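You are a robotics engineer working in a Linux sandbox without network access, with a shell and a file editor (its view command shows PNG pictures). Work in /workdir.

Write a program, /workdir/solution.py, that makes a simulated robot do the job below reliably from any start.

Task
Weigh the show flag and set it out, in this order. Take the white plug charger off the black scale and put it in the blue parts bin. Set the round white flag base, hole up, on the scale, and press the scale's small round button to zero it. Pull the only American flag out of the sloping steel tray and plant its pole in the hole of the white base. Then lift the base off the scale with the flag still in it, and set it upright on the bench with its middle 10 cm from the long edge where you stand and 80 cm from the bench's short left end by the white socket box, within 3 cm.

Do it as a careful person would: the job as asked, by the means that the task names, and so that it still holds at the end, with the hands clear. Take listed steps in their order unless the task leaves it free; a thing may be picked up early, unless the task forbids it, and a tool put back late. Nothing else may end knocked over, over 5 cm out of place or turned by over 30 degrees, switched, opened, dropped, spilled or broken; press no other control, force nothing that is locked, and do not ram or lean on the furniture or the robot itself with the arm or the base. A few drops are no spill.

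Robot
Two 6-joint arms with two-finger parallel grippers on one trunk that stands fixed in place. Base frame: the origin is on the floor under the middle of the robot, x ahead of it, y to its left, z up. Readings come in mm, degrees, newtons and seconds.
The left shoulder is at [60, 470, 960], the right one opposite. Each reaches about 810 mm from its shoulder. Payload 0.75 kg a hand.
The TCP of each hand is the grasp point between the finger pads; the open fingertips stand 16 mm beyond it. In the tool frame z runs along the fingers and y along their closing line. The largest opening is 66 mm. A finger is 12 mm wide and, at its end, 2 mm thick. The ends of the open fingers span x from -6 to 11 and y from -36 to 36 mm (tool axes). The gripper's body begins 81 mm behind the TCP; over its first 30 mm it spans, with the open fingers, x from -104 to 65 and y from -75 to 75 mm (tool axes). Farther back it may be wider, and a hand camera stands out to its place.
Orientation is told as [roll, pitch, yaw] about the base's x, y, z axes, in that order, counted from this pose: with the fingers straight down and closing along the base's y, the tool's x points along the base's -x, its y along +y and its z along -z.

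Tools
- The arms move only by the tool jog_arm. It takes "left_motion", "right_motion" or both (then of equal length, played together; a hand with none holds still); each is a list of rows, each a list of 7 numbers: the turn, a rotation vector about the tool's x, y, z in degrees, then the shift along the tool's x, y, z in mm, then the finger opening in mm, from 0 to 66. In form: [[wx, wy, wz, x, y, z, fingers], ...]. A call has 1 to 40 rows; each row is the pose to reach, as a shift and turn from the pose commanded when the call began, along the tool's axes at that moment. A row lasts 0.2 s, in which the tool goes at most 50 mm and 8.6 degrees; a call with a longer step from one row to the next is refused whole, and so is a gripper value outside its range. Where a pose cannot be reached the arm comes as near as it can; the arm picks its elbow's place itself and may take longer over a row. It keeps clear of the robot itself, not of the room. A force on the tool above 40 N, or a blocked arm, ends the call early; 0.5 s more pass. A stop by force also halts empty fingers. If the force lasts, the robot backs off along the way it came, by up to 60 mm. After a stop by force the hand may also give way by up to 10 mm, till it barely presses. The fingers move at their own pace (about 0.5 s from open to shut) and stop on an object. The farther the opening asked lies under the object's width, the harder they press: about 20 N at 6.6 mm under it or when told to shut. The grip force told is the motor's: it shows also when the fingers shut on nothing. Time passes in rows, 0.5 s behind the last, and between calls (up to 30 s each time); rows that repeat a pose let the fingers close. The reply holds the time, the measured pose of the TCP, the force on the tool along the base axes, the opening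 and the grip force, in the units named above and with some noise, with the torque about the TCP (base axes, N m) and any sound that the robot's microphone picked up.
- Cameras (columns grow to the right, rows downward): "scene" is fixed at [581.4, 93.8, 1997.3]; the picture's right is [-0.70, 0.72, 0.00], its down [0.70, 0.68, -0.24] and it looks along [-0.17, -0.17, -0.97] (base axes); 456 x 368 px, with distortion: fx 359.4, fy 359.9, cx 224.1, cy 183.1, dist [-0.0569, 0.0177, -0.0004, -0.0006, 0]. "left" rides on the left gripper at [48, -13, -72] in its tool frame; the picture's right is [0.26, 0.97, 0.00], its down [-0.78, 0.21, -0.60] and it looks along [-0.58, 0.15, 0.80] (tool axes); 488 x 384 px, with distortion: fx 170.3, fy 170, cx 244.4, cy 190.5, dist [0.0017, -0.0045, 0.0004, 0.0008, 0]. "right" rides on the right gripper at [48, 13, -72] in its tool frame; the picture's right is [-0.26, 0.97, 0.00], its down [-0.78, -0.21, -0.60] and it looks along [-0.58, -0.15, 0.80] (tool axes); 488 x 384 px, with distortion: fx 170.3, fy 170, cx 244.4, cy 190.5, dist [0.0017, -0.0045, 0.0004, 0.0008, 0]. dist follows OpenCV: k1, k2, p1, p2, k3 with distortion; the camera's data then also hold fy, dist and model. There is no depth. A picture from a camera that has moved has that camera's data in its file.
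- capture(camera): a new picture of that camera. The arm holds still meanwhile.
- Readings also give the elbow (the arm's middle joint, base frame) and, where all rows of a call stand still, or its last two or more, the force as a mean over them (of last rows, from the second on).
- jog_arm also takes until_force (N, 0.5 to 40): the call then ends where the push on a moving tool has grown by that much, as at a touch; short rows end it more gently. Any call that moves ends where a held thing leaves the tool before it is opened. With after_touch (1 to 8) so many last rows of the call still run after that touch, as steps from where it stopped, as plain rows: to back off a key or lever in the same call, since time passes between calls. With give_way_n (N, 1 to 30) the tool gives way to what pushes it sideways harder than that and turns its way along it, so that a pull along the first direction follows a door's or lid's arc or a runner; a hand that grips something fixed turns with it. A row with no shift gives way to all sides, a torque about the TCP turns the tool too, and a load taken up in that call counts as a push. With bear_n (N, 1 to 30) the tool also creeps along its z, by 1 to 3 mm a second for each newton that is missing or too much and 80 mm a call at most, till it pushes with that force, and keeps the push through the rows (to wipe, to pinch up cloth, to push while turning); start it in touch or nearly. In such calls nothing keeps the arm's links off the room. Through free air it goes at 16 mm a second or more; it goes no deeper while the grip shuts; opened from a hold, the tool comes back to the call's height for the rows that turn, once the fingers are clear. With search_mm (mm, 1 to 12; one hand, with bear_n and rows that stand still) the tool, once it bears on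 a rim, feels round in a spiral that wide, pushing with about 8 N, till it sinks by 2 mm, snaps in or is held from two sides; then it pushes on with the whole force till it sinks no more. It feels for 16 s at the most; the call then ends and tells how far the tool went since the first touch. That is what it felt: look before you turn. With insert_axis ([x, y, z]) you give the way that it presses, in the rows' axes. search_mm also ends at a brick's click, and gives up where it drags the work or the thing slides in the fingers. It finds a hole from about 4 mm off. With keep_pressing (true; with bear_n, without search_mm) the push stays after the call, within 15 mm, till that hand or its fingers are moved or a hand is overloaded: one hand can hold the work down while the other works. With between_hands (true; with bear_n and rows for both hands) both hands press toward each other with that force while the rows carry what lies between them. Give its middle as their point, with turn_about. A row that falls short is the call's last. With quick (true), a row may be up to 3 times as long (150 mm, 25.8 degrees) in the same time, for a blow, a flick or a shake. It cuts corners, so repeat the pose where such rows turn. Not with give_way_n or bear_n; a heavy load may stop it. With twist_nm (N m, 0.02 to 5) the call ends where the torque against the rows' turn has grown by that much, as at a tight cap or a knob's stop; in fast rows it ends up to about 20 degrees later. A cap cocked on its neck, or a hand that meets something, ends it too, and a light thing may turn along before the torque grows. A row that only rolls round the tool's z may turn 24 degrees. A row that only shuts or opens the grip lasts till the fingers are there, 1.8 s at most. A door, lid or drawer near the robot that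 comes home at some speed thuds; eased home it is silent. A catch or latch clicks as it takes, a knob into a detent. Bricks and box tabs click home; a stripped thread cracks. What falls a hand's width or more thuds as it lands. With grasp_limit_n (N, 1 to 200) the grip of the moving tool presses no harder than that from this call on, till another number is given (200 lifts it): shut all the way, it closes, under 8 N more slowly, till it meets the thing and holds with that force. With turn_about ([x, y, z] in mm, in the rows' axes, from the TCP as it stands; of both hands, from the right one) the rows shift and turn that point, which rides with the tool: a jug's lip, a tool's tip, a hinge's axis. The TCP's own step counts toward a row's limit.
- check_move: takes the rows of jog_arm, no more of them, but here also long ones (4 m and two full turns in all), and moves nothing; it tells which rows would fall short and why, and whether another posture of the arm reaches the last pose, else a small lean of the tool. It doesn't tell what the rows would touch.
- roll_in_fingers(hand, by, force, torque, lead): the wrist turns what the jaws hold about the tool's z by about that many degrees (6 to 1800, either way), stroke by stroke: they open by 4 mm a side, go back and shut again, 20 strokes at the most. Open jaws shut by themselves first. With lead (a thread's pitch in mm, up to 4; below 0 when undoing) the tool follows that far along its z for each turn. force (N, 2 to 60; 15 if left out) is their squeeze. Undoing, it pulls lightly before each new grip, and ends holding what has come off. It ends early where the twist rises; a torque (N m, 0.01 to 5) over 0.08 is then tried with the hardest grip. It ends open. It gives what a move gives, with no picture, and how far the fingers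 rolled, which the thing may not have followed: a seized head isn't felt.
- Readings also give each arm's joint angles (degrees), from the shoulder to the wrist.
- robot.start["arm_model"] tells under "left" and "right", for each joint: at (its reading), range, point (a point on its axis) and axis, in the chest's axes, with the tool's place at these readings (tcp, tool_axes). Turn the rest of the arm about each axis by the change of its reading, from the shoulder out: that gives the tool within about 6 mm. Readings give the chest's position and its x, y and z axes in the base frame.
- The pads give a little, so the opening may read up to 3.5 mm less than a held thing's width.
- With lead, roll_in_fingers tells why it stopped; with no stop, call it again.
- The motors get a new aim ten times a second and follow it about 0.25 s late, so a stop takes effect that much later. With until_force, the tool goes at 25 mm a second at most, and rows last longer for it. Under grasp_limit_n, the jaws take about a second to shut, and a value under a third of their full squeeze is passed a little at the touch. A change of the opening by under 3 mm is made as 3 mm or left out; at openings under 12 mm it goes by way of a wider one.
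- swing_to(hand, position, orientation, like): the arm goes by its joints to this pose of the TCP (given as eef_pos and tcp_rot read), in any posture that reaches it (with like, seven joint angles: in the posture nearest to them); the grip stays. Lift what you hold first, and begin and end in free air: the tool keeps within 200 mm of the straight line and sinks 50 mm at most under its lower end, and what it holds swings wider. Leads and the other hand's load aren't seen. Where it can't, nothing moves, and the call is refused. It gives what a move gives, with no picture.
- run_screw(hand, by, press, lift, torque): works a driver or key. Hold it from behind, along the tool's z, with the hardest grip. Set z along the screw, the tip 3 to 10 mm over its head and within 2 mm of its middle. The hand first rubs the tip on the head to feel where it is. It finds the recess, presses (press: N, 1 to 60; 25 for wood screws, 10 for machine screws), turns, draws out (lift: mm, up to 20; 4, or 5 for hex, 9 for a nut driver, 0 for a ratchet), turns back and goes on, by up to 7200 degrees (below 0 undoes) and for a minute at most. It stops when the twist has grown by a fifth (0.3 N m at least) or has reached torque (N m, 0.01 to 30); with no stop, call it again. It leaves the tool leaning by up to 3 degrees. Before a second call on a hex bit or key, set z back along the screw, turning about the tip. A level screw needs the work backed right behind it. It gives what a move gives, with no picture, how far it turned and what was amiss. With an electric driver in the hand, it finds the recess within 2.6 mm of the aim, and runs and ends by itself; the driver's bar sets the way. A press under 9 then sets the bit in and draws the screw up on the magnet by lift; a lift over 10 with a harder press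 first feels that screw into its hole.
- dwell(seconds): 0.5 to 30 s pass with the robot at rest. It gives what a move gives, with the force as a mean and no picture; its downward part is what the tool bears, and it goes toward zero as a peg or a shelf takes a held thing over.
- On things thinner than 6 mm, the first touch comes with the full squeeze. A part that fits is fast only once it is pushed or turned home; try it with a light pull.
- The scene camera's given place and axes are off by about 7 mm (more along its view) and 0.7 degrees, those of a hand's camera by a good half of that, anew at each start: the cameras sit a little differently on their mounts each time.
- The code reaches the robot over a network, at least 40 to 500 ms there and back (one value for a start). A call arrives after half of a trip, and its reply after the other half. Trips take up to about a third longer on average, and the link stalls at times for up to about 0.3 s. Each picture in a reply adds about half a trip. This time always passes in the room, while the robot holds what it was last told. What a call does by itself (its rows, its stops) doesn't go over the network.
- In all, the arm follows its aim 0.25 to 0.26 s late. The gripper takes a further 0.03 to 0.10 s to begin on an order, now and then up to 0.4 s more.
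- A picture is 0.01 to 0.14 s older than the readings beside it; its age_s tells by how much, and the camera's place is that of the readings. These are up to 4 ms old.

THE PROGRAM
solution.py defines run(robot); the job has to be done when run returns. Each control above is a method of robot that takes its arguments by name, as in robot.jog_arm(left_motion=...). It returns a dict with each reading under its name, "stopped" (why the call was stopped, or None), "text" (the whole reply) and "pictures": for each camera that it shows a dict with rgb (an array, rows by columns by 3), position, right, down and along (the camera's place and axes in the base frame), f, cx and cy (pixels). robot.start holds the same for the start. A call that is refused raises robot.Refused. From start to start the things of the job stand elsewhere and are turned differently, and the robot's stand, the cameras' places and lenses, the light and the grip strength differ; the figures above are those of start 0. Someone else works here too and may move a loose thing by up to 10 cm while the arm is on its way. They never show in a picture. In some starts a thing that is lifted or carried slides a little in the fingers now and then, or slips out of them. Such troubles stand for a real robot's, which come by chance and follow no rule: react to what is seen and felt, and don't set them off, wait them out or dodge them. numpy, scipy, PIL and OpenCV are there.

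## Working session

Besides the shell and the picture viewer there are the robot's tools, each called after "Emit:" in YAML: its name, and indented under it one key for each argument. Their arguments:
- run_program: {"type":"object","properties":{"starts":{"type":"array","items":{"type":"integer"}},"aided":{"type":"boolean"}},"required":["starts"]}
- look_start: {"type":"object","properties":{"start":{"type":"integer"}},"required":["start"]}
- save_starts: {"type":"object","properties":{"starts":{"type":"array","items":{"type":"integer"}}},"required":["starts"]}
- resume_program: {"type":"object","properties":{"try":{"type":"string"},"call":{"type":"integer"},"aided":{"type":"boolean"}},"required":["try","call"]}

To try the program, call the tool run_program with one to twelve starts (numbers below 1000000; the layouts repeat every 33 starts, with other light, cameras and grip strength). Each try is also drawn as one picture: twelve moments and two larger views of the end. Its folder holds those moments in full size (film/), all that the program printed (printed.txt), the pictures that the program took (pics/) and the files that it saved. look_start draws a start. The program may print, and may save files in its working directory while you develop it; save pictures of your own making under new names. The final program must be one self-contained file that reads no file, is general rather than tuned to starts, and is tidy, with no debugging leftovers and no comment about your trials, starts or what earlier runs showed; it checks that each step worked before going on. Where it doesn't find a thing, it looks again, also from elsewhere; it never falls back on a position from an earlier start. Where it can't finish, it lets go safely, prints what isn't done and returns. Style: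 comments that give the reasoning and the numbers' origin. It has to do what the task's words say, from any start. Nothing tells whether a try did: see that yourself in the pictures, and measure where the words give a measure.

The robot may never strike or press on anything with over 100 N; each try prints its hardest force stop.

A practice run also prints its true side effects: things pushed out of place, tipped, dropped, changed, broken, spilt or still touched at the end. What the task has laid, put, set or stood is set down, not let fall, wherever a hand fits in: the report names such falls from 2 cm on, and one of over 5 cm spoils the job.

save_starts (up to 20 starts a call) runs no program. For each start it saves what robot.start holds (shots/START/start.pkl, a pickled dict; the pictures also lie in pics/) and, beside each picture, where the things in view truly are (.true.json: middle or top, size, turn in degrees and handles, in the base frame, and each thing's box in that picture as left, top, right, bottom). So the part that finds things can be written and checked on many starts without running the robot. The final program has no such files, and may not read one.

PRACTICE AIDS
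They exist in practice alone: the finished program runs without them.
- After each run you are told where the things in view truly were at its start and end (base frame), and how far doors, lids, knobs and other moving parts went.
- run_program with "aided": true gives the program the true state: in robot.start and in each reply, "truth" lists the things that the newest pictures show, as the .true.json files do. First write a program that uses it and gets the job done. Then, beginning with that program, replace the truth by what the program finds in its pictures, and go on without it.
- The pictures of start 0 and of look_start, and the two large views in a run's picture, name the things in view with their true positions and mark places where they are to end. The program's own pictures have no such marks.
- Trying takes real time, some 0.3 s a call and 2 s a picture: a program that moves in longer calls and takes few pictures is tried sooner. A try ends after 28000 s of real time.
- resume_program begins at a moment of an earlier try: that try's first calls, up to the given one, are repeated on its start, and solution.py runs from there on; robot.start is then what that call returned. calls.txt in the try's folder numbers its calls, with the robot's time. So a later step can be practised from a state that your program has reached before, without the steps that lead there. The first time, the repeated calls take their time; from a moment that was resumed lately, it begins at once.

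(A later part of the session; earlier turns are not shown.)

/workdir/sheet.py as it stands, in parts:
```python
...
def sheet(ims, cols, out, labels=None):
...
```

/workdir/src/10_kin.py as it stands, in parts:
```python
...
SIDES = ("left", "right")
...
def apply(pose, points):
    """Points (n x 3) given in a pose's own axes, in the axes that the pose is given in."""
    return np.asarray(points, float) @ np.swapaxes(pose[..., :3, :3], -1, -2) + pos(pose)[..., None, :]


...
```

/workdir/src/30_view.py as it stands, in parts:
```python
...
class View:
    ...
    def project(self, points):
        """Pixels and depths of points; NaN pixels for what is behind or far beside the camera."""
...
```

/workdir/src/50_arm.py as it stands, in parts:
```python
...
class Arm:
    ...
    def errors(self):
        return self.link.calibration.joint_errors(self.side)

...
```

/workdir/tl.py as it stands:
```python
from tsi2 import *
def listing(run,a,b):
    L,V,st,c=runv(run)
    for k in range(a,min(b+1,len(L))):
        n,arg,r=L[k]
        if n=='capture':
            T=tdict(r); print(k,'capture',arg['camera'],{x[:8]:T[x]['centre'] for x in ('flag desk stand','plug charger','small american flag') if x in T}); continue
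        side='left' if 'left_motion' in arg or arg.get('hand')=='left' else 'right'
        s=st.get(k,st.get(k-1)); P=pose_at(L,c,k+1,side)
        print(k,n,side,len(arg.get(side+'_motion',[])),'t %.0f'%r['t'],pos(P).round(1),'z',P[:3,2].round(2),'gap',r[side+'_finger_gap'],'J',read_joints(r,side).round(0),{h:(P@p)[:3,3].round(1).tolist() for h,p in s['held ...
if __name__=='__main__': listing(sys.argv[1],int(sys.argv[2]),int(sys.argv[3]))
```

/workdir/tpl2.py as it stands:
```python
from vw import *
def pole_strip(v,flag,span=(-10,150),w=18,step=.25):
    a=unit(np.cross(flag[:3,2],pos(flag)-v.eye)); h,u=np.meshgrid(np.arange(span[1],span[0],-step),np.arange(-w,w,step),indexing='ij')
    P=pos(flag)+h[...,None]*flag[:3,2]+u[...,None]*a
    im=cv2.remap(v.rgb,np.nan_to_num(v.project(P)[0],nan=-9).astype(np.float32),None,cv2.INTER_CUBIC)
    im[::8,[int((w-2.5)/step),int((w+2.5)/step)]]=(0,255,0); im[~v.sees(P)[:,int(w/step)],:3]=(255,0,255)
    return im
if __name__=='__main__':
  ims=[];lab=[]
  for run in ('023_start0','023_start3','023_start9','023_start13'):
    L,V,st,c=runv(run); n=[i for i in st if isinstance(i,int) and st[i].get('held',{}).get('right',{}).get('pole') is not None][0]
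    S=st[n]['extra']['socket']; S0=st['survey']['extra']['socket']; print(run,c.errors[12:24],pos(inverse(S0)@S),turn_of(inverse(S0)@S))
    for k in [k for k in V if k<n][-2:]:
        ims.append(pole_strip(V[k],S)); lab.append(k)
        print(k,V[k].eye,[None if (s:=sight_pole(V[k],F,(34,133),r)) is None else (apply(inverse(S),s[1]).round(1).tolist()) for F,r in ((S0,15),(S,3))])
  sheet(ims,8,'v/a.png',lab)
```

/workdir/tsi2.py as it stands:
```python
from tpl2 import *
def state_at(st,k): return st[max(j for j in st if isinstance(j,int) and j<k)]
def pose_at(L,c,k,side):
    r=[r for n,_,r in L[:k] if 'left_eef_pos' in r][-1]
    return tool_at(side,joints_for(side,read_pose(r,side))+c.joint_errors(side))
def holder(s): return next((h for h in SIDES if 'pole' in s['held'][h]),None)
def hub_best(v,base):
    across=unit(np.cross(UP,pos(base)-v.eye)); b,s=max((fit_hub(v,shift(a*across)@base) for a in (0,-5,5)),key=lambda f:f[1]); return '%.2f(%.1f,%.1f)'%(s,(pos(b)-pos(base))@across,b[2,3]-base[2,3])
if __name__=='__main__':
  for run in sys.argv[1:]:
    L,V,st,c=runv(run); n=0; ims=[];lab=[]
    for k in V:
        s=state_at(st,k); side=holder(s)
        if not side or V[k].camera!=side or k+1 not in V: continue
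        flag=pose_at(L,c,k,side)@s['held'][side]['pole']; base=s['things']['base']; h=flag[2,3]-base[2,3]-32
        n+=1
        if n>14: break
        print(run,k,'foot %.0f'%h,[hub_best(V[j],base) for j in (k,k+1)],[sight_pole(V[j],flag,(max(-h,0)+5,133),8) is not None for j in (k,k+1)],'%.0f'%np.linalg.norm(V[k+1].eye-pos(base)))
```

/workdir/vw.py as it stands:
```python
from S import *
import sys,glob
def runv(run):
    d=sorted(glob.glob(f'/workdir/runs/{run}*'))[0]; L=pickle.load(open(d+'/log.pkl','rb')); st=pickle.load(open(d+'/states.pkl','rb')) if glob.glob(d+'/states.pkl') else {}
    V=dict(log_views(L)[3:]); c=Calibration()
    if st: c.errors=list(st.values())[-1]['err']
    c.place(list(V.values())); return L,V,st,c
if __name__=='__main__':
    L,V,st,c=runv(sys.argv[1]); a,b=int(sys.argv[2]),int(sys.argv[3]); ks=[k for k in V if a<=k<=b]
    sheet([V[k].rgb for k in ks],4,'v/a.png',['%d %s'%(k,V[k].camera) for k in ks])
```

```bash
cd /workdir && export OMP_NUM_THREADS=1 && python tl.py 031_start29 136 234 | cut -c1-220; python vw.py 031_start29 138 190
```

```text
136 jog_arm left 16 t 413 [476.1 135.5 895.5] z [ 0.04 -0.25 -0.97] gap 46.4 J [ -34.   33.   75.  -14.   62. -114.] {}
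137 jog_arm left 36 t 421 [464.1 160.3 915.5] z [ 0.13 -0.22 -0.97] gap 46.4 J [-35.  25.  84.  -9.  57.  30.] {}
138 capture left {'flag des': [507.0, -175.0, 806.0], 'plug cha': [487.0, 140.0, 814.0], 'small am': [589.0, -530.0, 1082.0]}
139 capture scene {'flag des': [507.0, -175.0, 806.0], 'plug cha': [487.0, 140.0, 814.0], 'small am': [589.0, -530.0, 1082.0]}
140 jog_arm left 22 t 427 [ 413.2  426.7 1349.6] z [ 0.95 -0.12 -0.3 ] gap 46.4 J [ -6. -28.  86.  -2.  49.   3.] {}
141 jog_arm left 13 t 430 [ 246.3  503.1 1215.4] z [ 0.4   0.08 -0.91] gap 46.4 J [ 10. -39.  94.  -1.  99.   1.] {}
142 jog_arm right 1 t 431 [ 242.1 -507.5 1220.9] z [ 0.41 -0.1  -0.91] gap 65.9 J [-10. -39.  94.   0. 100.  -0.] {}
143 jog_arm right 17 t 435 [ 565.9 -302.7 1164.2] z [ 0.89  0.3  -0.35] gap 65.9 J [ 17.  -2.  98.   5.  16. -12.] {}
144 jog_arm right 14 t 438 [ 480.8 -191.2  872. ] z [ 0.41  0.29 -0.86] gap 65.9 J [ 32.  20. 106.   5.  24.  -7.] {}
145 capture right {'flag des': [507.0, -175.0, 806.0], 'plug cha': [487.0, 140.0, 814.0], 'small am': [589.0, -530.0, 1082.0]}
146 capture scene {'flag des': [507.0, -175.0, 806.0], 'plug cha': [487.0, 140.0, 814.0], 'small am': [589.0, -530.0, 1082.0]}
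147 jog_arm right 8 t 441 [ 490.8 -183.3  845.1] z [ 0.41  0.29 -0.86] gap 65.9 J [ 32.  25. 103.   5.  21.  -8.] {}
148 jog_arm right 2 t 442 [ 490.8 -182.9  844. ] z [ 0.41  0.29 -0.86] gap 65.9 J [ 32.  26. 103.   6.  21.  -8.] {}
149 jog_arm right 6 t 444 [ 499.4 -176.7  821.2] z [ 0.41  0.29 -0.87] gap 65.9 J [ 32.  30. 101.   5.  19.  -8.] {}
150 jog_arm right 1 t 446 [ 502.1 -175.5  822. ] z [ 0.42  0.29 -0.86] gap 11.2 J [ 32.  30. 100.   4.  19.  -6.] {}
151 jog_arm left 1 t 447 [ 244.2  503.  1214.1] z [ 0.4   0.08 -0.92] gap 65.5 J [ 10. -39.  95.  -1. 100.   1.] {}
152 jog_arm right 1 t 448 [ 502.2 -175.3  822. ] z [ 0.42  0.29 -0.86] gap 36.4 J [ 32.  30. 100.   4.  19.  -6.] {}
153 jog_arm right 16 t 452 [ 489.1 -186.1  886.1] z [ 0.42  0.28 -0.86] gap 36.4 J [ 32.  20. 102.   3.  27.  -5.] {}
154 capture scene {'flag des': [530.0, -158.0, 806.0], 'plug cha': [487.0, 140.0, 814.0], 'small am': [589.0, -530.0, 1082.0]}
155 jog_arm right 1 t 454 [ 488.6 -186.5  886. ] z [ 0.42  0.28 -0.86] gap 65.9 J [ 32.  20. 102.   3.  27.  -6.] {}
156 jog_arm right 21 t 459 [ 471.8 -145.7  859.8] z [ 0.51 -0.43 -0.75] gap 65.9 J [ 52.  42.  75. -42.  72. 107.] {}
157 capture right {'flag des': [530.0, -158.0, 806.0], 'plug cha': [487.0, 140.0, 814.0], 'small am': [589.0, -530.0, 1082.0]}
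158 capture scene {'flag des': [530.0, -158.0, 806.0], 'plug cha': [487.0, 140.0, 814.0], 'small am': [589.0, -530.0, 1082.0]}
159 jog_arm right 16 t 464 [ 484.3 -179.1  896.2] z [ 0.25  0.06 -0.97] gap 65.9 J [35. 27. 85. -4. 55. 21.] {}
160 capture right {'flag des': [530.0, -158.0, 806.0], 'plug cha': [487.0, 140.0, 814.0], 'small am': [589.0, -530.0, 1082.0]}
161 jog_arm right 26 t 470 [ 499.8 -167.3  899.1] z [ 0.  0. -1.] gap 65.9 J [ 33.  40.  60.   3.  80. -89.] {}
162 capture right {'flag des': [530.0, -158.0, 806.0], 'plug cha': [487.0, 140.0, 814.0], 'small am': [589.0, -530.0, 1082.0]}
163 jog_arm left 1 t 471 [ 243.2  503.2 1214.7] z [ 0.4   0.08 -0.92] gap 65.5 J [ 10. -39.  95.  -1. 100.   1.] {}
164 jog_arm right 1 t 472 [ 500.2 -167.2  899.4] z [ 0.  0. -1.] gap 65.9 J [ 33.  40.  60.   3.  80. -89.] {}
165 capture scene {'flag des': [530.0, -158.0, 806.0], 'plug cha': [487.0, 140.0, 814.0], 'small am': [589.0, -530.0, 1082.0]}
166 jog_arm right 1 t 473 [ 500.5 -167.2  899.5] z [ 0.  0. -1.] gap 65.9 J [ 33.  40.  60.   3.  80. -89.] {}
167 jog_arm right 17 t 478 [ 513.3 -183.7  867.2] z [ 0.25  0.43 -0.87] gap 65.9 J [ 25.  28.  93.  30.  36. -56.] {}
168 capture right {'flag des': [530.0, -158.0, 806.0], 'plug cha': [487.0, 140.0, 814.0], 'small am': [589.0, -530.0, 1082.0]}
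169 capture scene {'flag des': [530.0, -158.0, 806.0], 'plug cha': [487.0, 140.0, 814.0], 'small am': [589.0, -530.0, 1082.0]}
170 jog_arm right 7 t 480 [ 520.4 -171.2  841.9] z [ 0.25  0.43 -0.87] gap 65.9 J [ 26.  32.  91.  31.  34. -57.] {}
171 jog_arm right 6 t 482 [ 526.4 -160.7  821.3] z [ 0.25  0.43 -0.87] gap 65.9 J [ 27.  36.  88.  31.  32. -57.] {}
172 jog_arm right 1 t 483 [ 527.6 -158.5  822.2] z [ 0.25  0.44 -0.86] gap 9.0 J [ 27.  36.  88.  32.  32. -58.] {}
173 jog_arm left 1 t 485 [ 243.   503.2 1214.8] z [ 0.4   0.08 -0.92] gap 65.5 J [ 10. -39.  95.  -1. 100.   1.] {}
174 jog_arm right 1 t 486 [ 527.3 -158.2  822.1] z [ 0.25  0.44 -0.86] gap 36.0 J [ 27.  36.  88.  32.  33. -58.] {}
175 jog_arm right 16 t 490 [ 518.7 -174.   884.1] z [ 0.25  0.43 -0.87] gap 36.0 J [ 26.  28.  90.  28.  40. -54.] {}
176 capture scene {'flag des': [547.0, -125.0, 806.0], 'plug cha': [487.0, 140.0, 814.0], 'small am': [589.0, -530.0, 1082.0]}
177 jog_arm right 12 t 494 [ 481.5 -137.5  885.9] z [ 0.48 -0.13 -0.87] gap 36.0 J [ 46.  32.  82. -30.  56.  15.] {}
178 capture right {'flag des': [547.0, -125.0, 806.0], 'plug cha': [487.0, 140.0, 814.0], 'small am': [589.0, -530.0, 1082.0]}
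179 jog_arm right 17 t 498 [ 529.2 -204.9  887.6] z [-0.    0.5  -0.87] gap 36.0 J [ 18.  34.  78.  35.  62. -88.] {}
180 capture right {'flag des': [547.0, -125.0, 806.0], 'plug cha': [487.0, 140.0, 814.0], 'small am': [589.0, -530.0, 1082.0]}
181 jog_arm right 1 t 500 [ 529.7 -204.4  888.4] z [ 0.    0.5  -0.87] gap 65.9 J [ 18.  34.  77.  35.  62. -89.] {}
182 jog_arm right 6 t 502 [ 543.3 -157.4  866.9] z [ 0.05  0.49 -0.87] gap 65.9 J [ 23.  40.  71.  33.  57. -79.] {}
183 capture right {'flag des': [547.0, -125.0, 806.0], 'plug cha': [487.0, 140.0, 814.0], 'small am': [589.0, -530.0, 1082.0]}
184 capture scene {'flag des': [547.0, -125.0, 806.0], 'plug cha': [487.0, 140.0, 814.0], 'small am': [589.0, -530.0, 1082.0]}
185 jog_arm right 7 t 504 [ 544.7 -140.5  841.7] z [ 0.04  0.49 -0.87] gap 65.9 J [ 25.  44.  68.  34.  55. -78.] {}
186 jog_arm right 6 t 506 [ 546.3 -128.4  820.8] z [ 0.04  0.5  -0.87] gap 65.9 J [ 26.  48.  67.  35.  53. -79.] {}
187 jog_arm right 1 t 507 [ 546.3 -127.2  820.8] z [ 0.04  0.5  -0.87] gap 17.6 J [ 26.  48.  67.  35.  53. -79.] {'base': [545.2, -123.9, 790.0]}
188 jog_arm right 7 t 509 [ 544.3 -129.6  841.8] z [ 0.04  0.49 -0.87] gap 17.6 J [ 26.  46.  66.  33.  56. -76.] {'base': [542.8, -126.7, 811.0]}
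189 jog_arm right 12 t 512 [558.9 -47.  864.3] z [ 0.21  0.44 -0.88] gap 15.5 J [ 35.  52.  49.  19.  54. -40.] {'base': [558.8, -44.2, 833.5]}
190 capture right {'flag des': [561.0, -53.0, 838.0], 'plug cha': [486.0, 167.0, 814.0], 'small am': [589.0, -530.0, 1082.0]}
191 capture scene {'flag des': [561.0, -53.0, 838.0], 'plug cha': [486.0, 167.0, 814.0], 'small am': [589.0, -530.0, 1082.0]}
192 jog_arm left 19 t 518 [ 486.6  219.3 1043.2] z [ 0.55 -0.1  -0.83] gap 65.5 J [-36.   7.  90.  16.  53.  -1.] {}
193 jog_arm left 13 t 521 [480.2  18.7 886.9] z [ 0.69  0.07 -0.72] gap 65.5 J [-58.  47.  61.  45.  60. -79.] {}
194 jog_arm left 5 t 522 [465.4 -10.5 872.9] z [ 0.71  0.   -0.71] gap 65.5 J [-61.  49.  59.  46.  57. -82.] {}
195 capture left {'flag des': [561.0, -52.0, 838.0], 'plug cha': [486.0, 168.0, 814.0], 'small am': [589.0, -530.0, 1082.0]}
196 jog_arm left 26 t 529 [ 365.2   27.3 1038.1] z [-0.42 -0.55 -0.72] gap 65.5 J [-40.  33.  56. -45.  88.  26.] {}
197 jog_arm left 12 t 532 [538.6 113.7 929.6] z [ 0.   -0.71 -0.71] gap 65.5 J [-24.  40.  66. -49.  61.  86.] {}
198 capture left {'flag des': [562.0, -52.0, 837.0], 'plug cha': [486.0, 168.0, 814.0], 'small am': [589.0, -530.0, 1082.0]}
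199 jog_arm left 1 t 533 [539.  114.7 928.3] z [ 0.01 -0.7  -0.71] gap 65.5 J [-24.  40.  66. -49.  61.  86.] {}
200 capture scene {'flag des': [562.0, -52.0, 837.0], 'plug cha': [486.0, 168.0, 814.0], 'small am': [589.0, -530.0, 1082.0]}
201 jog_arm right 8 t 536 [544.5  -2.2 864.3] z [ 0.24  0.42 -0.88] gap 15.5 J [ 40.  57.  40.  14.  56. -29.] {'base': [544.8, 0.5, 833.4]}
202 capture right {'flag des': [547.0, -8.0, 838.0], 'plug cha': [485.0, 215.0, 814.0], 'small am': [589.0, -530.0, 1082.0]}
203 capture scene {'flag des': [547.0, -8.0, 838.0], 'plug cha': [485.0, 215.0, 814.0], 'small am': [589.0, -530.0, 1082.0]}
204 jog_arm left 11 t 539 [486.9  78.6 912.5] z [ 0.35 -0.35 -0.87] gap 65.5 J [-42.  30.  81.  -4.  39.  66.] {}
205 capture left {'flag des': [547.0, -8.0, 838.0], 'plug cha': [485.0, 215.0, 814.0], 'small am': [589.0, -530.0, 1082.0]}
206 jog_arm left 19 t 544 [436.8  78.2 940.1] z [ 0.62  0.15 -0.77] gap 65.5 J [-59.  31.  76.  40.  65. -43.] {}
207 jog_arm left 11 t 547 [443.9  35.6 896.9] z [ 0.7  -0.   -0.71] gap 65.5 J [-60.  37.  78.  49.  52. -87.] {}
208 capture left {'flag des': [547.0, -7.0, 837.0], 'plug cha': [485.0, 215.0, 814.0], 'small am': [589.0, -530.0, 1082.0]}
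209 jog_arm left 1 t 548 [443.8  35.5 896.6] z [ 0.7  -0.   -0.71] gap 65.5 J [-60.  37.  78.  49.  52. -87.] {}
210 capture scene {'flag des': [547.0, -7.0, 837.0], 'plug cha': [485.0, 215.0, 814.0], 'small am': [589.0, -530.0, 1082.0]}
211 jog_arm right 17 t 552 [543.7  -5.8 857. ] z [ 0.23  0.42 -0.88] gap 15.5 J [ 40.  56.  42.  14.  55. -30.] {'base': [543.8, -3.2, 826.1]}
212 swing_to right 0 t 552 [543.6  -5.5 857. ] z [ 0.23  0.42 -0.88] gap 15.5 J [ 40.  56.  42.  14.  55. -30.] {'base': [543.7, -2.9, 826.1]}
213 jog_arm right 32 t 560 [ 542.  -159.1  854.6] z [ 0.29  0.42 -0.86] gap 15.5 J [ 27.  34.  85.  26.  35. -47.] {'base': [542.9, -155.4, 823.8]}
214 jog_arm right 6 t 562 [ 548.5 -158.7  854.5] z [ 0.32  0.43 -0.84] gap 15.1 J [ 27.  35.  85.  28.  33. -49.] {'base': [550.3, -154.5, 823.8]}
215 jog_arm right 6 t 563 [ 549.  -158.5  854.2] z [ 0.33  0.43 -0.84] gap 15.1 J [ 27.  35.  85.  28.  32. -49.] {'base': [550.9, -154.4, 823.6]}
216 jog_arm right 6 t 565 [ 546.8 -158.2  852.4] z [ 0.32  0.43 -0.85] gap 15.5 J [ 27.  35.  85.  28.  33. -49.] {'base': [548.4, -154.1, 821.7]}
217 jog_arm right 5 t 567 [ 546.5 -158.4  852.3] z [ 0.32  0.43 -0.85] gap 15.5 J [ 27.  35.  86.  28.  33. -49.] {'base': [548.2, -154.3, 821.6]}
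218 jog_arm right 8 t 569 [ 548.6 -157.3  851.3] z [ 0.34  0.44 -0.83] gap 15.1 J [ 27.  35.  86.  29.  31. -50.] {'base': [550.8, -152.7, 820.7]}
219 jog_arm right 1 t 571 [ 537.4 -164.4  809.2] z [ 0.28  0.4  -0.87] gap 55.4 J [ 27.  38.  87.  29.  31. -51.] {}
220 jog_arm right 15 t 574 [ 520.2 -188.1  859.8] z [ 0.27  0.4  -0.88] gap 55.8 J [ 25.  29.  92.  27.  36. -50.] {}
221 jog_arm right 13 t 578 [ 544.4 -292.5 1097.8] z [ 0.63  0.31 -0.71] gap 55.8 J [16.  3. 90. 12. 43.  7.] {}
222 jog_arm right 16 t 582 [ 244.5 -504.3 1209.8] z [ 0.38 -0.07 -0.92] gap 55.8 J [-12. -39.  96.   2. 100.  -4.] {}
223 jog_arm left 25 t 587 [ 440.4  417.5 1331.3] z [ 0.93 -0.03 -0.36] gap 65.5 J [-13. -23.  84.  12.  51. -28.] {}
224 jog_arm left 13 t 591 [ 246.9  504.6 1219.6] z [ 0.4   0.06 -0.91] gap 65.5 J [ 12. -38.  93.  -3. 100.   2.] {}
225 jog_arm right 1 t 592 [ 243.4 -504.5 1208.6] z [ 0.37 -0.07 -0.93] gap 65.9 J [-12. -39.  96.   2. 101.  -4.] {}
226 jog_arm right 26 t 598 [ 504.  -137.2  849.7] z [ 0.5  -0.44 -0.74] gap 65.9 J [ 50.  49.  64. -41.  75. 101.] {}
227 capture right {'flag des': [518.0, -207.0, 806.0], 'plug cha': [485.0, 215.0, 814.0], 'small am': [589.0, -530.0, 1082.0]}
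228 capture scene {'flag des': [518.0, -207.0, 806.0], 'plug cha': [485.0, 215.0, 814.0], 'small am': [589.0, -530.0, 1082.0]}
229 jog_arm right 17 t 602 [ 623.1  -97.3 1064.1] z [ 0.78  0.42 -0.47] gap 65.9 J [ 34.  30.  66. -13.  22.  35.] {}
230 jog_arm right 13 t 606 [ 513.4 -170.7  883.9] z [ 0.22  0.05 -0.97] gap 65.9 J [34. 34. 75. -3. 59. 19.] {}
231 capture right {'flag des': [518.0, -207.0, 806.0], 'plug cha': [485.0, 215.0, 814.0], 'small am': [589.0, -530.0, 1082.0]}
232 jog_arm right 29 t 612 [ 521.3 -185.2  885.2] z [ 0.04  0.24 -0.97] gap 65.9 J [  26.   36.   71.   15.   65. -116.] {}
233 capture right {'flag des': [518.0, -207.0, 806.0], 'plug cha': [485.0, 215.0, 814.0], 'small am': [589.0, -530.0, 1082.0]}
234 jog_arm right 34 t 620 [ 244.  -504.7 1210.4] z [ 0.37 -0.08 -0.92] gap 65.9 J [-11. -39.  96.   2. 101.  -4.] {}
```

View /workdir/v/a.png

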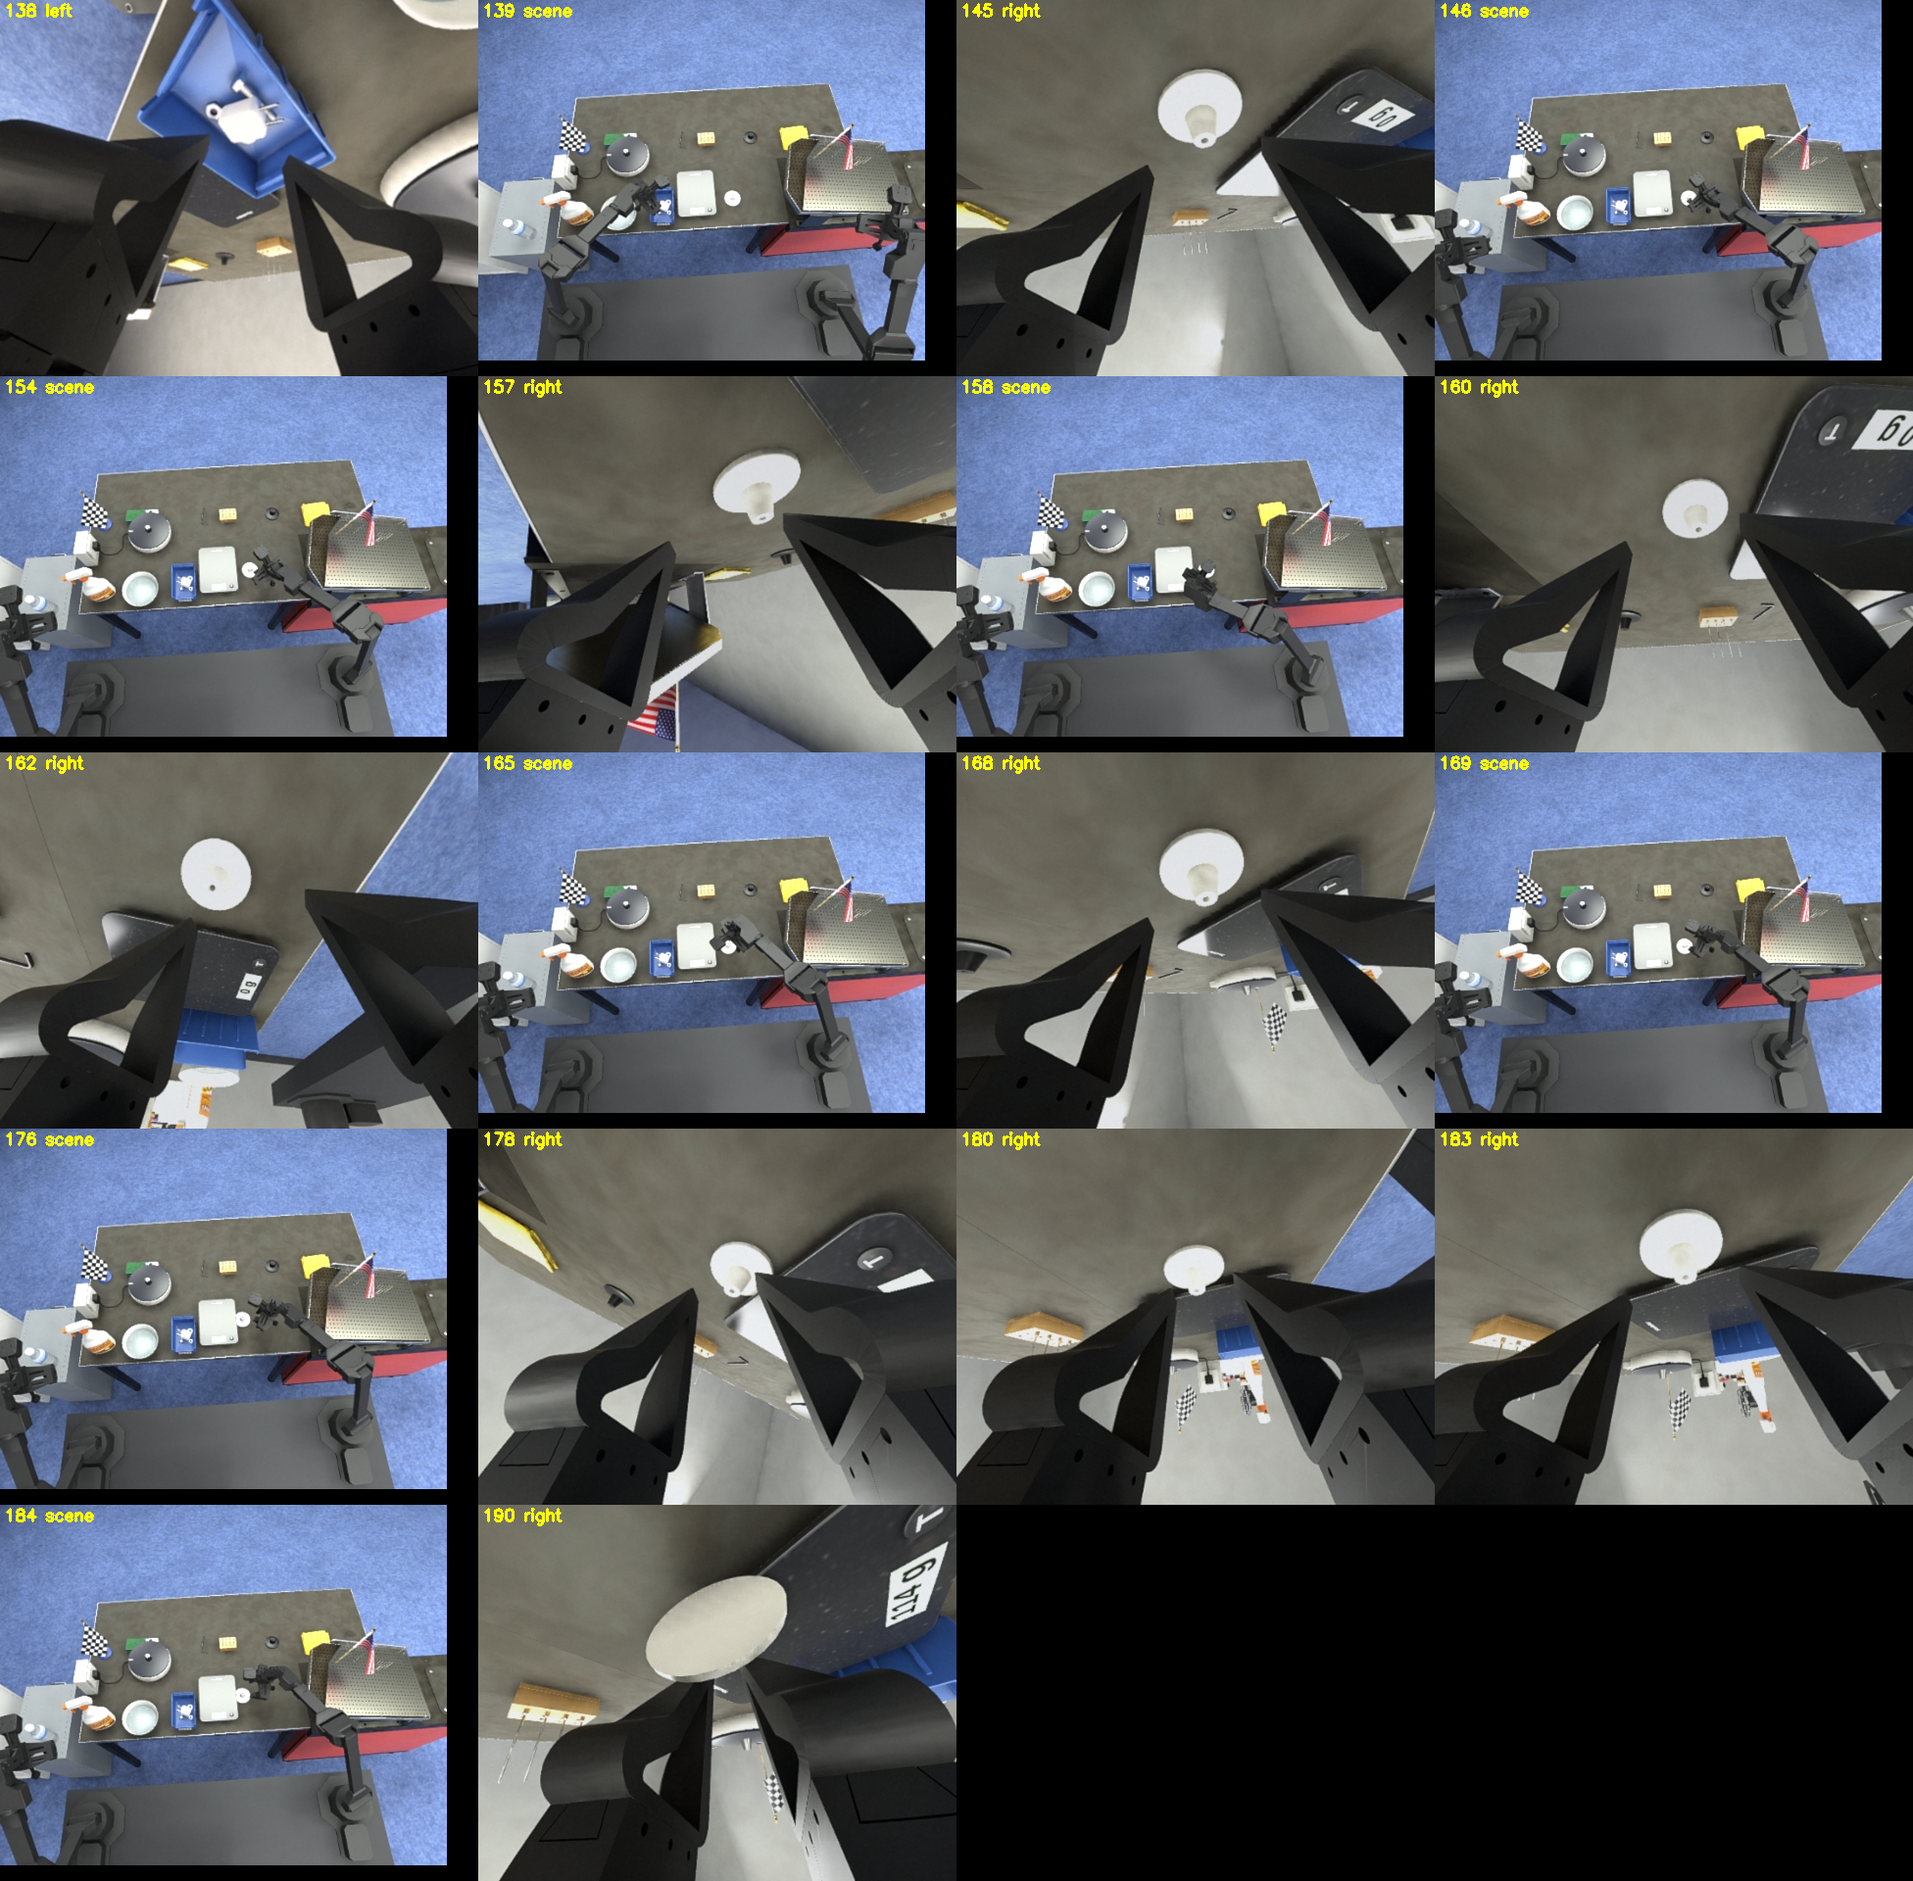

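```bash
cd /workdir && cat src/40_calib.py; cat tsi2.py | head -40
```

```text
# ---------------------------------------------------------------------------------------------
# Calibration: the motors' zeros are off by up to a few degrees, and the cameras sit a little askew
# ---------------------------------------------------------------------------------------------

class Calibration:
    """The errors of the joints' zeros and of the cameras' mounts, found from overlapping pictures."""

    # Per arm: six joints, then its camera's turn and shift. Last the scene camera's turn and shift.
    # The spreads follow the robot's description.
    SPREAD = np.r_[np.tile([0.7, 0.4, 0.4, 3, 3, 3, 0.35, 0.35, 0.35, 3, 3, 6], 2), [0.7] * 3, 7, 7, 15]

    def __init__(self):
        self.errors = np.zeros(len(self.SPREAD))

    def joint_errors(self, side, errors=None):
        return (self.errors if errors is None else errors)[12 * SIDES.index(side):][:6]

    def camera_poses(self, views, errors=None):
        errors = self.errors if errors is None else errors
        poses = np.array([view.told_pose for view in views])
        for camera, start in (("left", 6), ("right", 18), ("scene", 24)):
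            own = [k for k, view in enumerate(views) if view.camera == camera]
            if own and camera in SIDES:
                joints = np.array([views[k].joints for k in own])
                true = tool_at(camera, joints + self.joint_errors(camera, errors))
                poses[own] = true @ inverse(tool_at(camera, joints)) @ poses[own]
            poses[own] = poses[own] @ shift(errors[start + 3:start + 6]) @ swivel(errors[start:start + 3])
        return poses

    def place(self, views):
        for view, pose in zip(views, self.camera_poses(views)):
            view.pose = pose

    def solve(self, views, bench):
        """Fits the errors to the views; tells how far, in mm, the views then still disagree."""
        x, y = pos(bench)[:2]
        area = (x - 40, x + 620), (y - 1180, y - 150)
        pairs = self._match_corners(views, area)
        if len(pairs) < 60:
            return np.inf
        for scale in (10, 3, 1):
            self._fit(views, lambda poses: self._ray_misses(poses, pairs), scale)
        misses = np.abs(self._ray_misses(self.camera_poses(views), pairs))
        good = pairs[misses < 3]
        for search in (6, 3):
            marks = self._match_grain(views, area, search)
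            self._fit(views, lambda poses: np.r_[0.5 * self._ray_misses(poses, good),
                                                 self._mark_misses(poses, marks)], 1)
        return np.median(np.abs(self._ray_misses(self.camera_poses(views), pairs)))

    def _fit(self, views, misses, scale):
        def residuals(errors):
            miss = misses(self.camera_poses(views, errors)) / scale
            return np.r_[np.sign(miss) * np.sqrt(np.log1p(miss * miss)), errors / self.SPREAD]  # Cauchy's loss

        self.errors = least_squares(residuals, self.errors, x_scale=self.SPREAD, max_nfev=25).x
        self.place(views)

    @staticmethod
    def _match_corners(views, area):
        """SIFT features that two views share: rows of both views' numbers and both bearings.

        Seen as from above, all views have one scale and heading, which makes matching easy.
        """
        step = 1.5
        grid = level_grid(*area, BENCH_TOP + 15, step)
        sift, found = cv2.SIFT_create(contrastThreshold=0.02), []
        for view in views:
            grey = view.sample(cv2.cvtColor(view.rgb, cv2.COLOR_RGB2GRAY), view.project(grid)[0], 0)
            keys, codes = sift.detectAndCompute(grey, cv2.erode(np.uint8(view.sees(grid)), np.ones((9, 9))))
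            points = np.array([grid[0, 0] + [key.pt[1] * step, key.pt[0] * step, 0] for key in keys])
            found.append((points, np.array([key.angle for key in keys]), codes))
        pairs = []
        for a, b in itertools.combinations(range(len(views)), 2):
            (points_a, angles_a, codes_a), (points_b, angles_b, codes_b) = found[a], found[b]
            if min(len(points_a), len(points_b)) < 3:
                continue
            for best, second in cv2.BFMatcher().knnMatch(codes_a, codes_b, k=2):
                i, j = best.queryIdx, best.trainIdx
                if (best.distance < 0.7 * second.distance and abs(wrap(angles_a[i] - angles_b[j])) < 25
                        and np.linalg.norm(points_a[i] - points_b[j]) < 90):
                    pairs.append([a, b, *views[a].bearings(points_a[i]), *views[b].bearings(points_b[j])])
        return np.array(pairs)

    @staticmethod
    def _ray_misses(poses, pairs):
        """By how much the two rays to each shared feature miss each other."""
        a, b = poses[pairs[:, 0].astype(int)], poses[pairs[:, 1].astype(int)]
        across = np.cross(np.einsum("nij,nj->ni", a[:, :3, :3], pairs[:, 2:5]),
                          np.einsum("nij,nj->ni", b[:, :3, :3], pairs[:, 5:8]))
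        return ((pos(b) - pos(a)) * across).sum(1) / np.maximum(np.linalg.norm(across, axis=1), 0.15)

    @staticmethod
    def _match_grain(views, area, search):
        """Patches of the bench top's faint mottle in several views: patch number, view, bearing.

        They are known to lie at the bench's height, which the features on other things are not.
        """
        step, half = 1.5, 14
        grid = level_grid(*area, BENCH_TOP, step)
        grains, bare, sharpness = [], [], []
        for view in views:
            colours = view.look_up(grid)
            blur = np.linalg.norm(grid - view.eye, axis=-1) ** 2 / (view.eye[2] - BENCH_TOP)
            plain = bare_bench(colours) & (blur < 750)
            weight = cv2.erode(np.uint8(plain), np.ones((5, 5))).astype(np.float32)
            light = np.nan_to_num(lightness(colours)) * weight
            fine, coarse = (cv2.GaussianBlur(light, (0, 0), s) / (cv2.GaussianBlur(weight, (0, 0), s) + 1e-4)
                            for s in (1.3, 7))
            grains.append((fine - coarse) * weight)
            bare.append(cv2.blur(weight, (2 * half + 5,) * 2) > 0.97)
            sharpness.append(-blur)
        marks, edge = [], half + search + 1
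        places = itertools.product(range(edge, grid.shape[0] - edge, 18), range(edge, grid.shape[1] - edge, 18))
        for number, (i, j) in enumerate(places):
            seen = [k for k in range(len(views)) if bare[k][i, j]]
            if len(seen) < 2:
                continue
            model = grains[max(seen, key=lambda k: sharpness[k][i, j])][i - half:i + half + 1, j - half:j + half + 1]
            for k in seen:
                fit = cv2.matchTemplate(grains[k][i - edge:i + edge + 1, j - edge:j + edge + 1], model,
                                        cv2.TM_CCOEFF_NORMED)
                a, b = np.unravel_index(fit.argmax(), fit.shape)
                if fit[a, b] > 0.6 and min(a, b) > 0 and max(a, b) < len(fit) - 1:
                    offset = np.array([summit(fit[:, b], a), summit(fit[a], b), search + 1]) - search - 1
                    marks.append([number, k, *views[k].bearings(grid[i, j] + step * offset)])
        return np.reshape(marks, (-1, 5))

    @staticmethod
    def _mark_misses(poses, marks):
        """How far each view puts a patch from where the views put it on average."""
        cameras, numbers = poses[marks[:, 1].astype(int)], marks[:, 0].astype(int)
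        rays = np.einsum("nij,nj->ni", cameras[:, :3, :3], marks[:, 2:])
        spots = pos(cameras) + rays * (BENCH_TOP - pos(cameras)[:, 2:]) / rays[:, 2:]
        counts = np.bincount(numbers)[numbers]
        return np.concatenate([spots[:, k] - np.bincount(numbers, spots[:, k])[numbers] / counts for k in (0, 1)])


def summit(values, index):
    """Where the parabola through a peak of sampled values and its two neighbours has its top."""
    before, top, after = values[index - 1:index + 2]
    return index + 0.5 * (before - after) / min(before - 2 * top + after, -1e-9)


def bare_bench(colours):
    """Which cells of a picture from above show nothing but the bench's top, its commonest colour."""
    light, blue = (cv2.GaussianBlur(image, (0, 0), 1.2) for image in (lightness(colours), blueness(colours)))
    slope = np.hypot(*np.gradient(light))
    smooth = slope < 0.02
    if not smooth.any():
        return smooth
    brown = smooth & (blue < np.percentile(blue[smooth], 40) + 0.1)
    return smooth & (np.abs(light - np.median(light[brown])) < 0.45) & (np.abs(blue - np.median(blue[brown])) < 0.08)


from tpl2 import *
def state_at(st,k): return st[max(j for j in st if isinstance(j,int) and j<k)]
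def pose_at(L,c,k,side):
    r=[r for n,_,r in L[:k] if 'left_eef_pos' in r][-1]
    return tool_at(side,joints_for(side,read_pose(r,side))+c.joint_errors(side))
def holder(s): return next((h for h in SIDES if 'pole' in s['held'][h]),None)
def hub_best(v,base):
    across=unit(np.cross(UP,pos(base)-v.eye)); b,s=max((fit_hub(v,shift(a*across)@base) for a in (0,-5,5)),key=lambda f:f[1]); return '%.2f(%.1f,%.1f)'%(s,(pos(b)-pos(base))@across,b[2,3]-base[2,3])
if __name__=='__main__':
  for run in sys.argv[1:]:
    L,V,st,c=runv(run); n=0; ims=[];lab=[]
    for k in V:
        s=state_at(st,k); side=holder(s)
        if not side or V[k].camera!=side or k+1 not in V: continue
        flag=pose_at(L,c,k,side)@s['held'][side]['pole']; base=s['things']['base']; h=flag[2,3]-base[2,3]-32
        n+=1
        if n>14: break
        print(run,k,'foot %.0f'%h,[hub_best(V[j],base) for j in (k,k+1)],[sight_pole(V[j],flag,(max(-h,0)+5,133),8) is not None for j in (k,k+1)],'%.0f'%np.linalg.norm(V[k+1].eye-pos(base)))
```

```bash
cd /workdir && export OMP_NUM_THREADS=1 && cat > tft.py <<'E'
from tsi2 import *
runs=sys.argv[1:]
ims=[];lab=[]
for run in runs:
    L,V,st,c=runv(run)
    print(run,'L',c.errors[:6],c.errors[6:12],'R',c.errors[12:18],c.errors[18:24])
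    for side in SIDES:
        ks=[k for k in V if V[k].camera==side][:10]
        im=np.percentile([V[k].rgb for k in ks],70,axis=0).astype(np.uint8)
        v=V[ks[0]]; P=pose_at(L,c,ks[0],side); gap=[r for n,_,r in L[:ks[0]] if 'left_eef_pos' in r][-1][side+'_finger_gap']
        s=3; im=cv2.resize((255*(im/255)**.6).astype(np.uint8),None,fx=s,fy=s,interpolation=cv2.INTER_CUBIC)
        for sg in (-1,1):
            for p,col in (([-6,sg*gap/2,16],(255,0,0)),([6,sg*gap/2,16],(0,255,0)),([0,sg*gap/2,0],(255,255,0))):
                px=v.project(apply(P,[p]))[0][0]; cv2.circle(im,((px+.5)*s-.5).astype(int).tolist(),2,col,-1)
        ims.append(np.ascontiguousarray(im[110*s:230*s,120*s:370*s])); lab.append(run+side)
sheet(ims,2,'v/a.png',lab)
E
python tft.py 031_start29 031_start31 031_start32 031_start21
```

```text
031_start29 L [-0.41 -0.31  0.68  1.66  0.16 -1.49] [ 0.1  -0.34 -0.23 -3.26  5.8   0.14] R [ 1.26  0.13 -0.15 -2.62 -0.06  3.82] [ 0.06 -0.66 -0.38 -3.33  1.22  0.61]
031_start31 L [-0.71  0.1  -0.03  0.07 -0.9   1.53] [-0.33 -0.01  0.04 -1.84  0.88  8.19] R [-1.13 -0.5   0.62  1.13  1.75  1.47] [-0.02  0.07  0.08 -0.21  1.67 -1.92]
031_start32 L [0.09 0.16 0.37 1.76 1.11 1.7 ] [-0.03  0.18  0.16  0.84 -1.23 -5.83] R [ 0.3   0.19 -0.28  0.76 -0.67 -4.38] [0.03 0.24 0.1  0.2  2.5  1.64]
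031_start21 L [-0.74  0.06 -0.51  0.9  -0.45  0.54] [ 0.52  0.33  0.24  0.91 -2.81  9.99] R [-1.17 -0.46  0.11  2.04  0.58 -2.  ] [ 0.09 -0.15 -0.16  0.36 -4.12  1.38]
```

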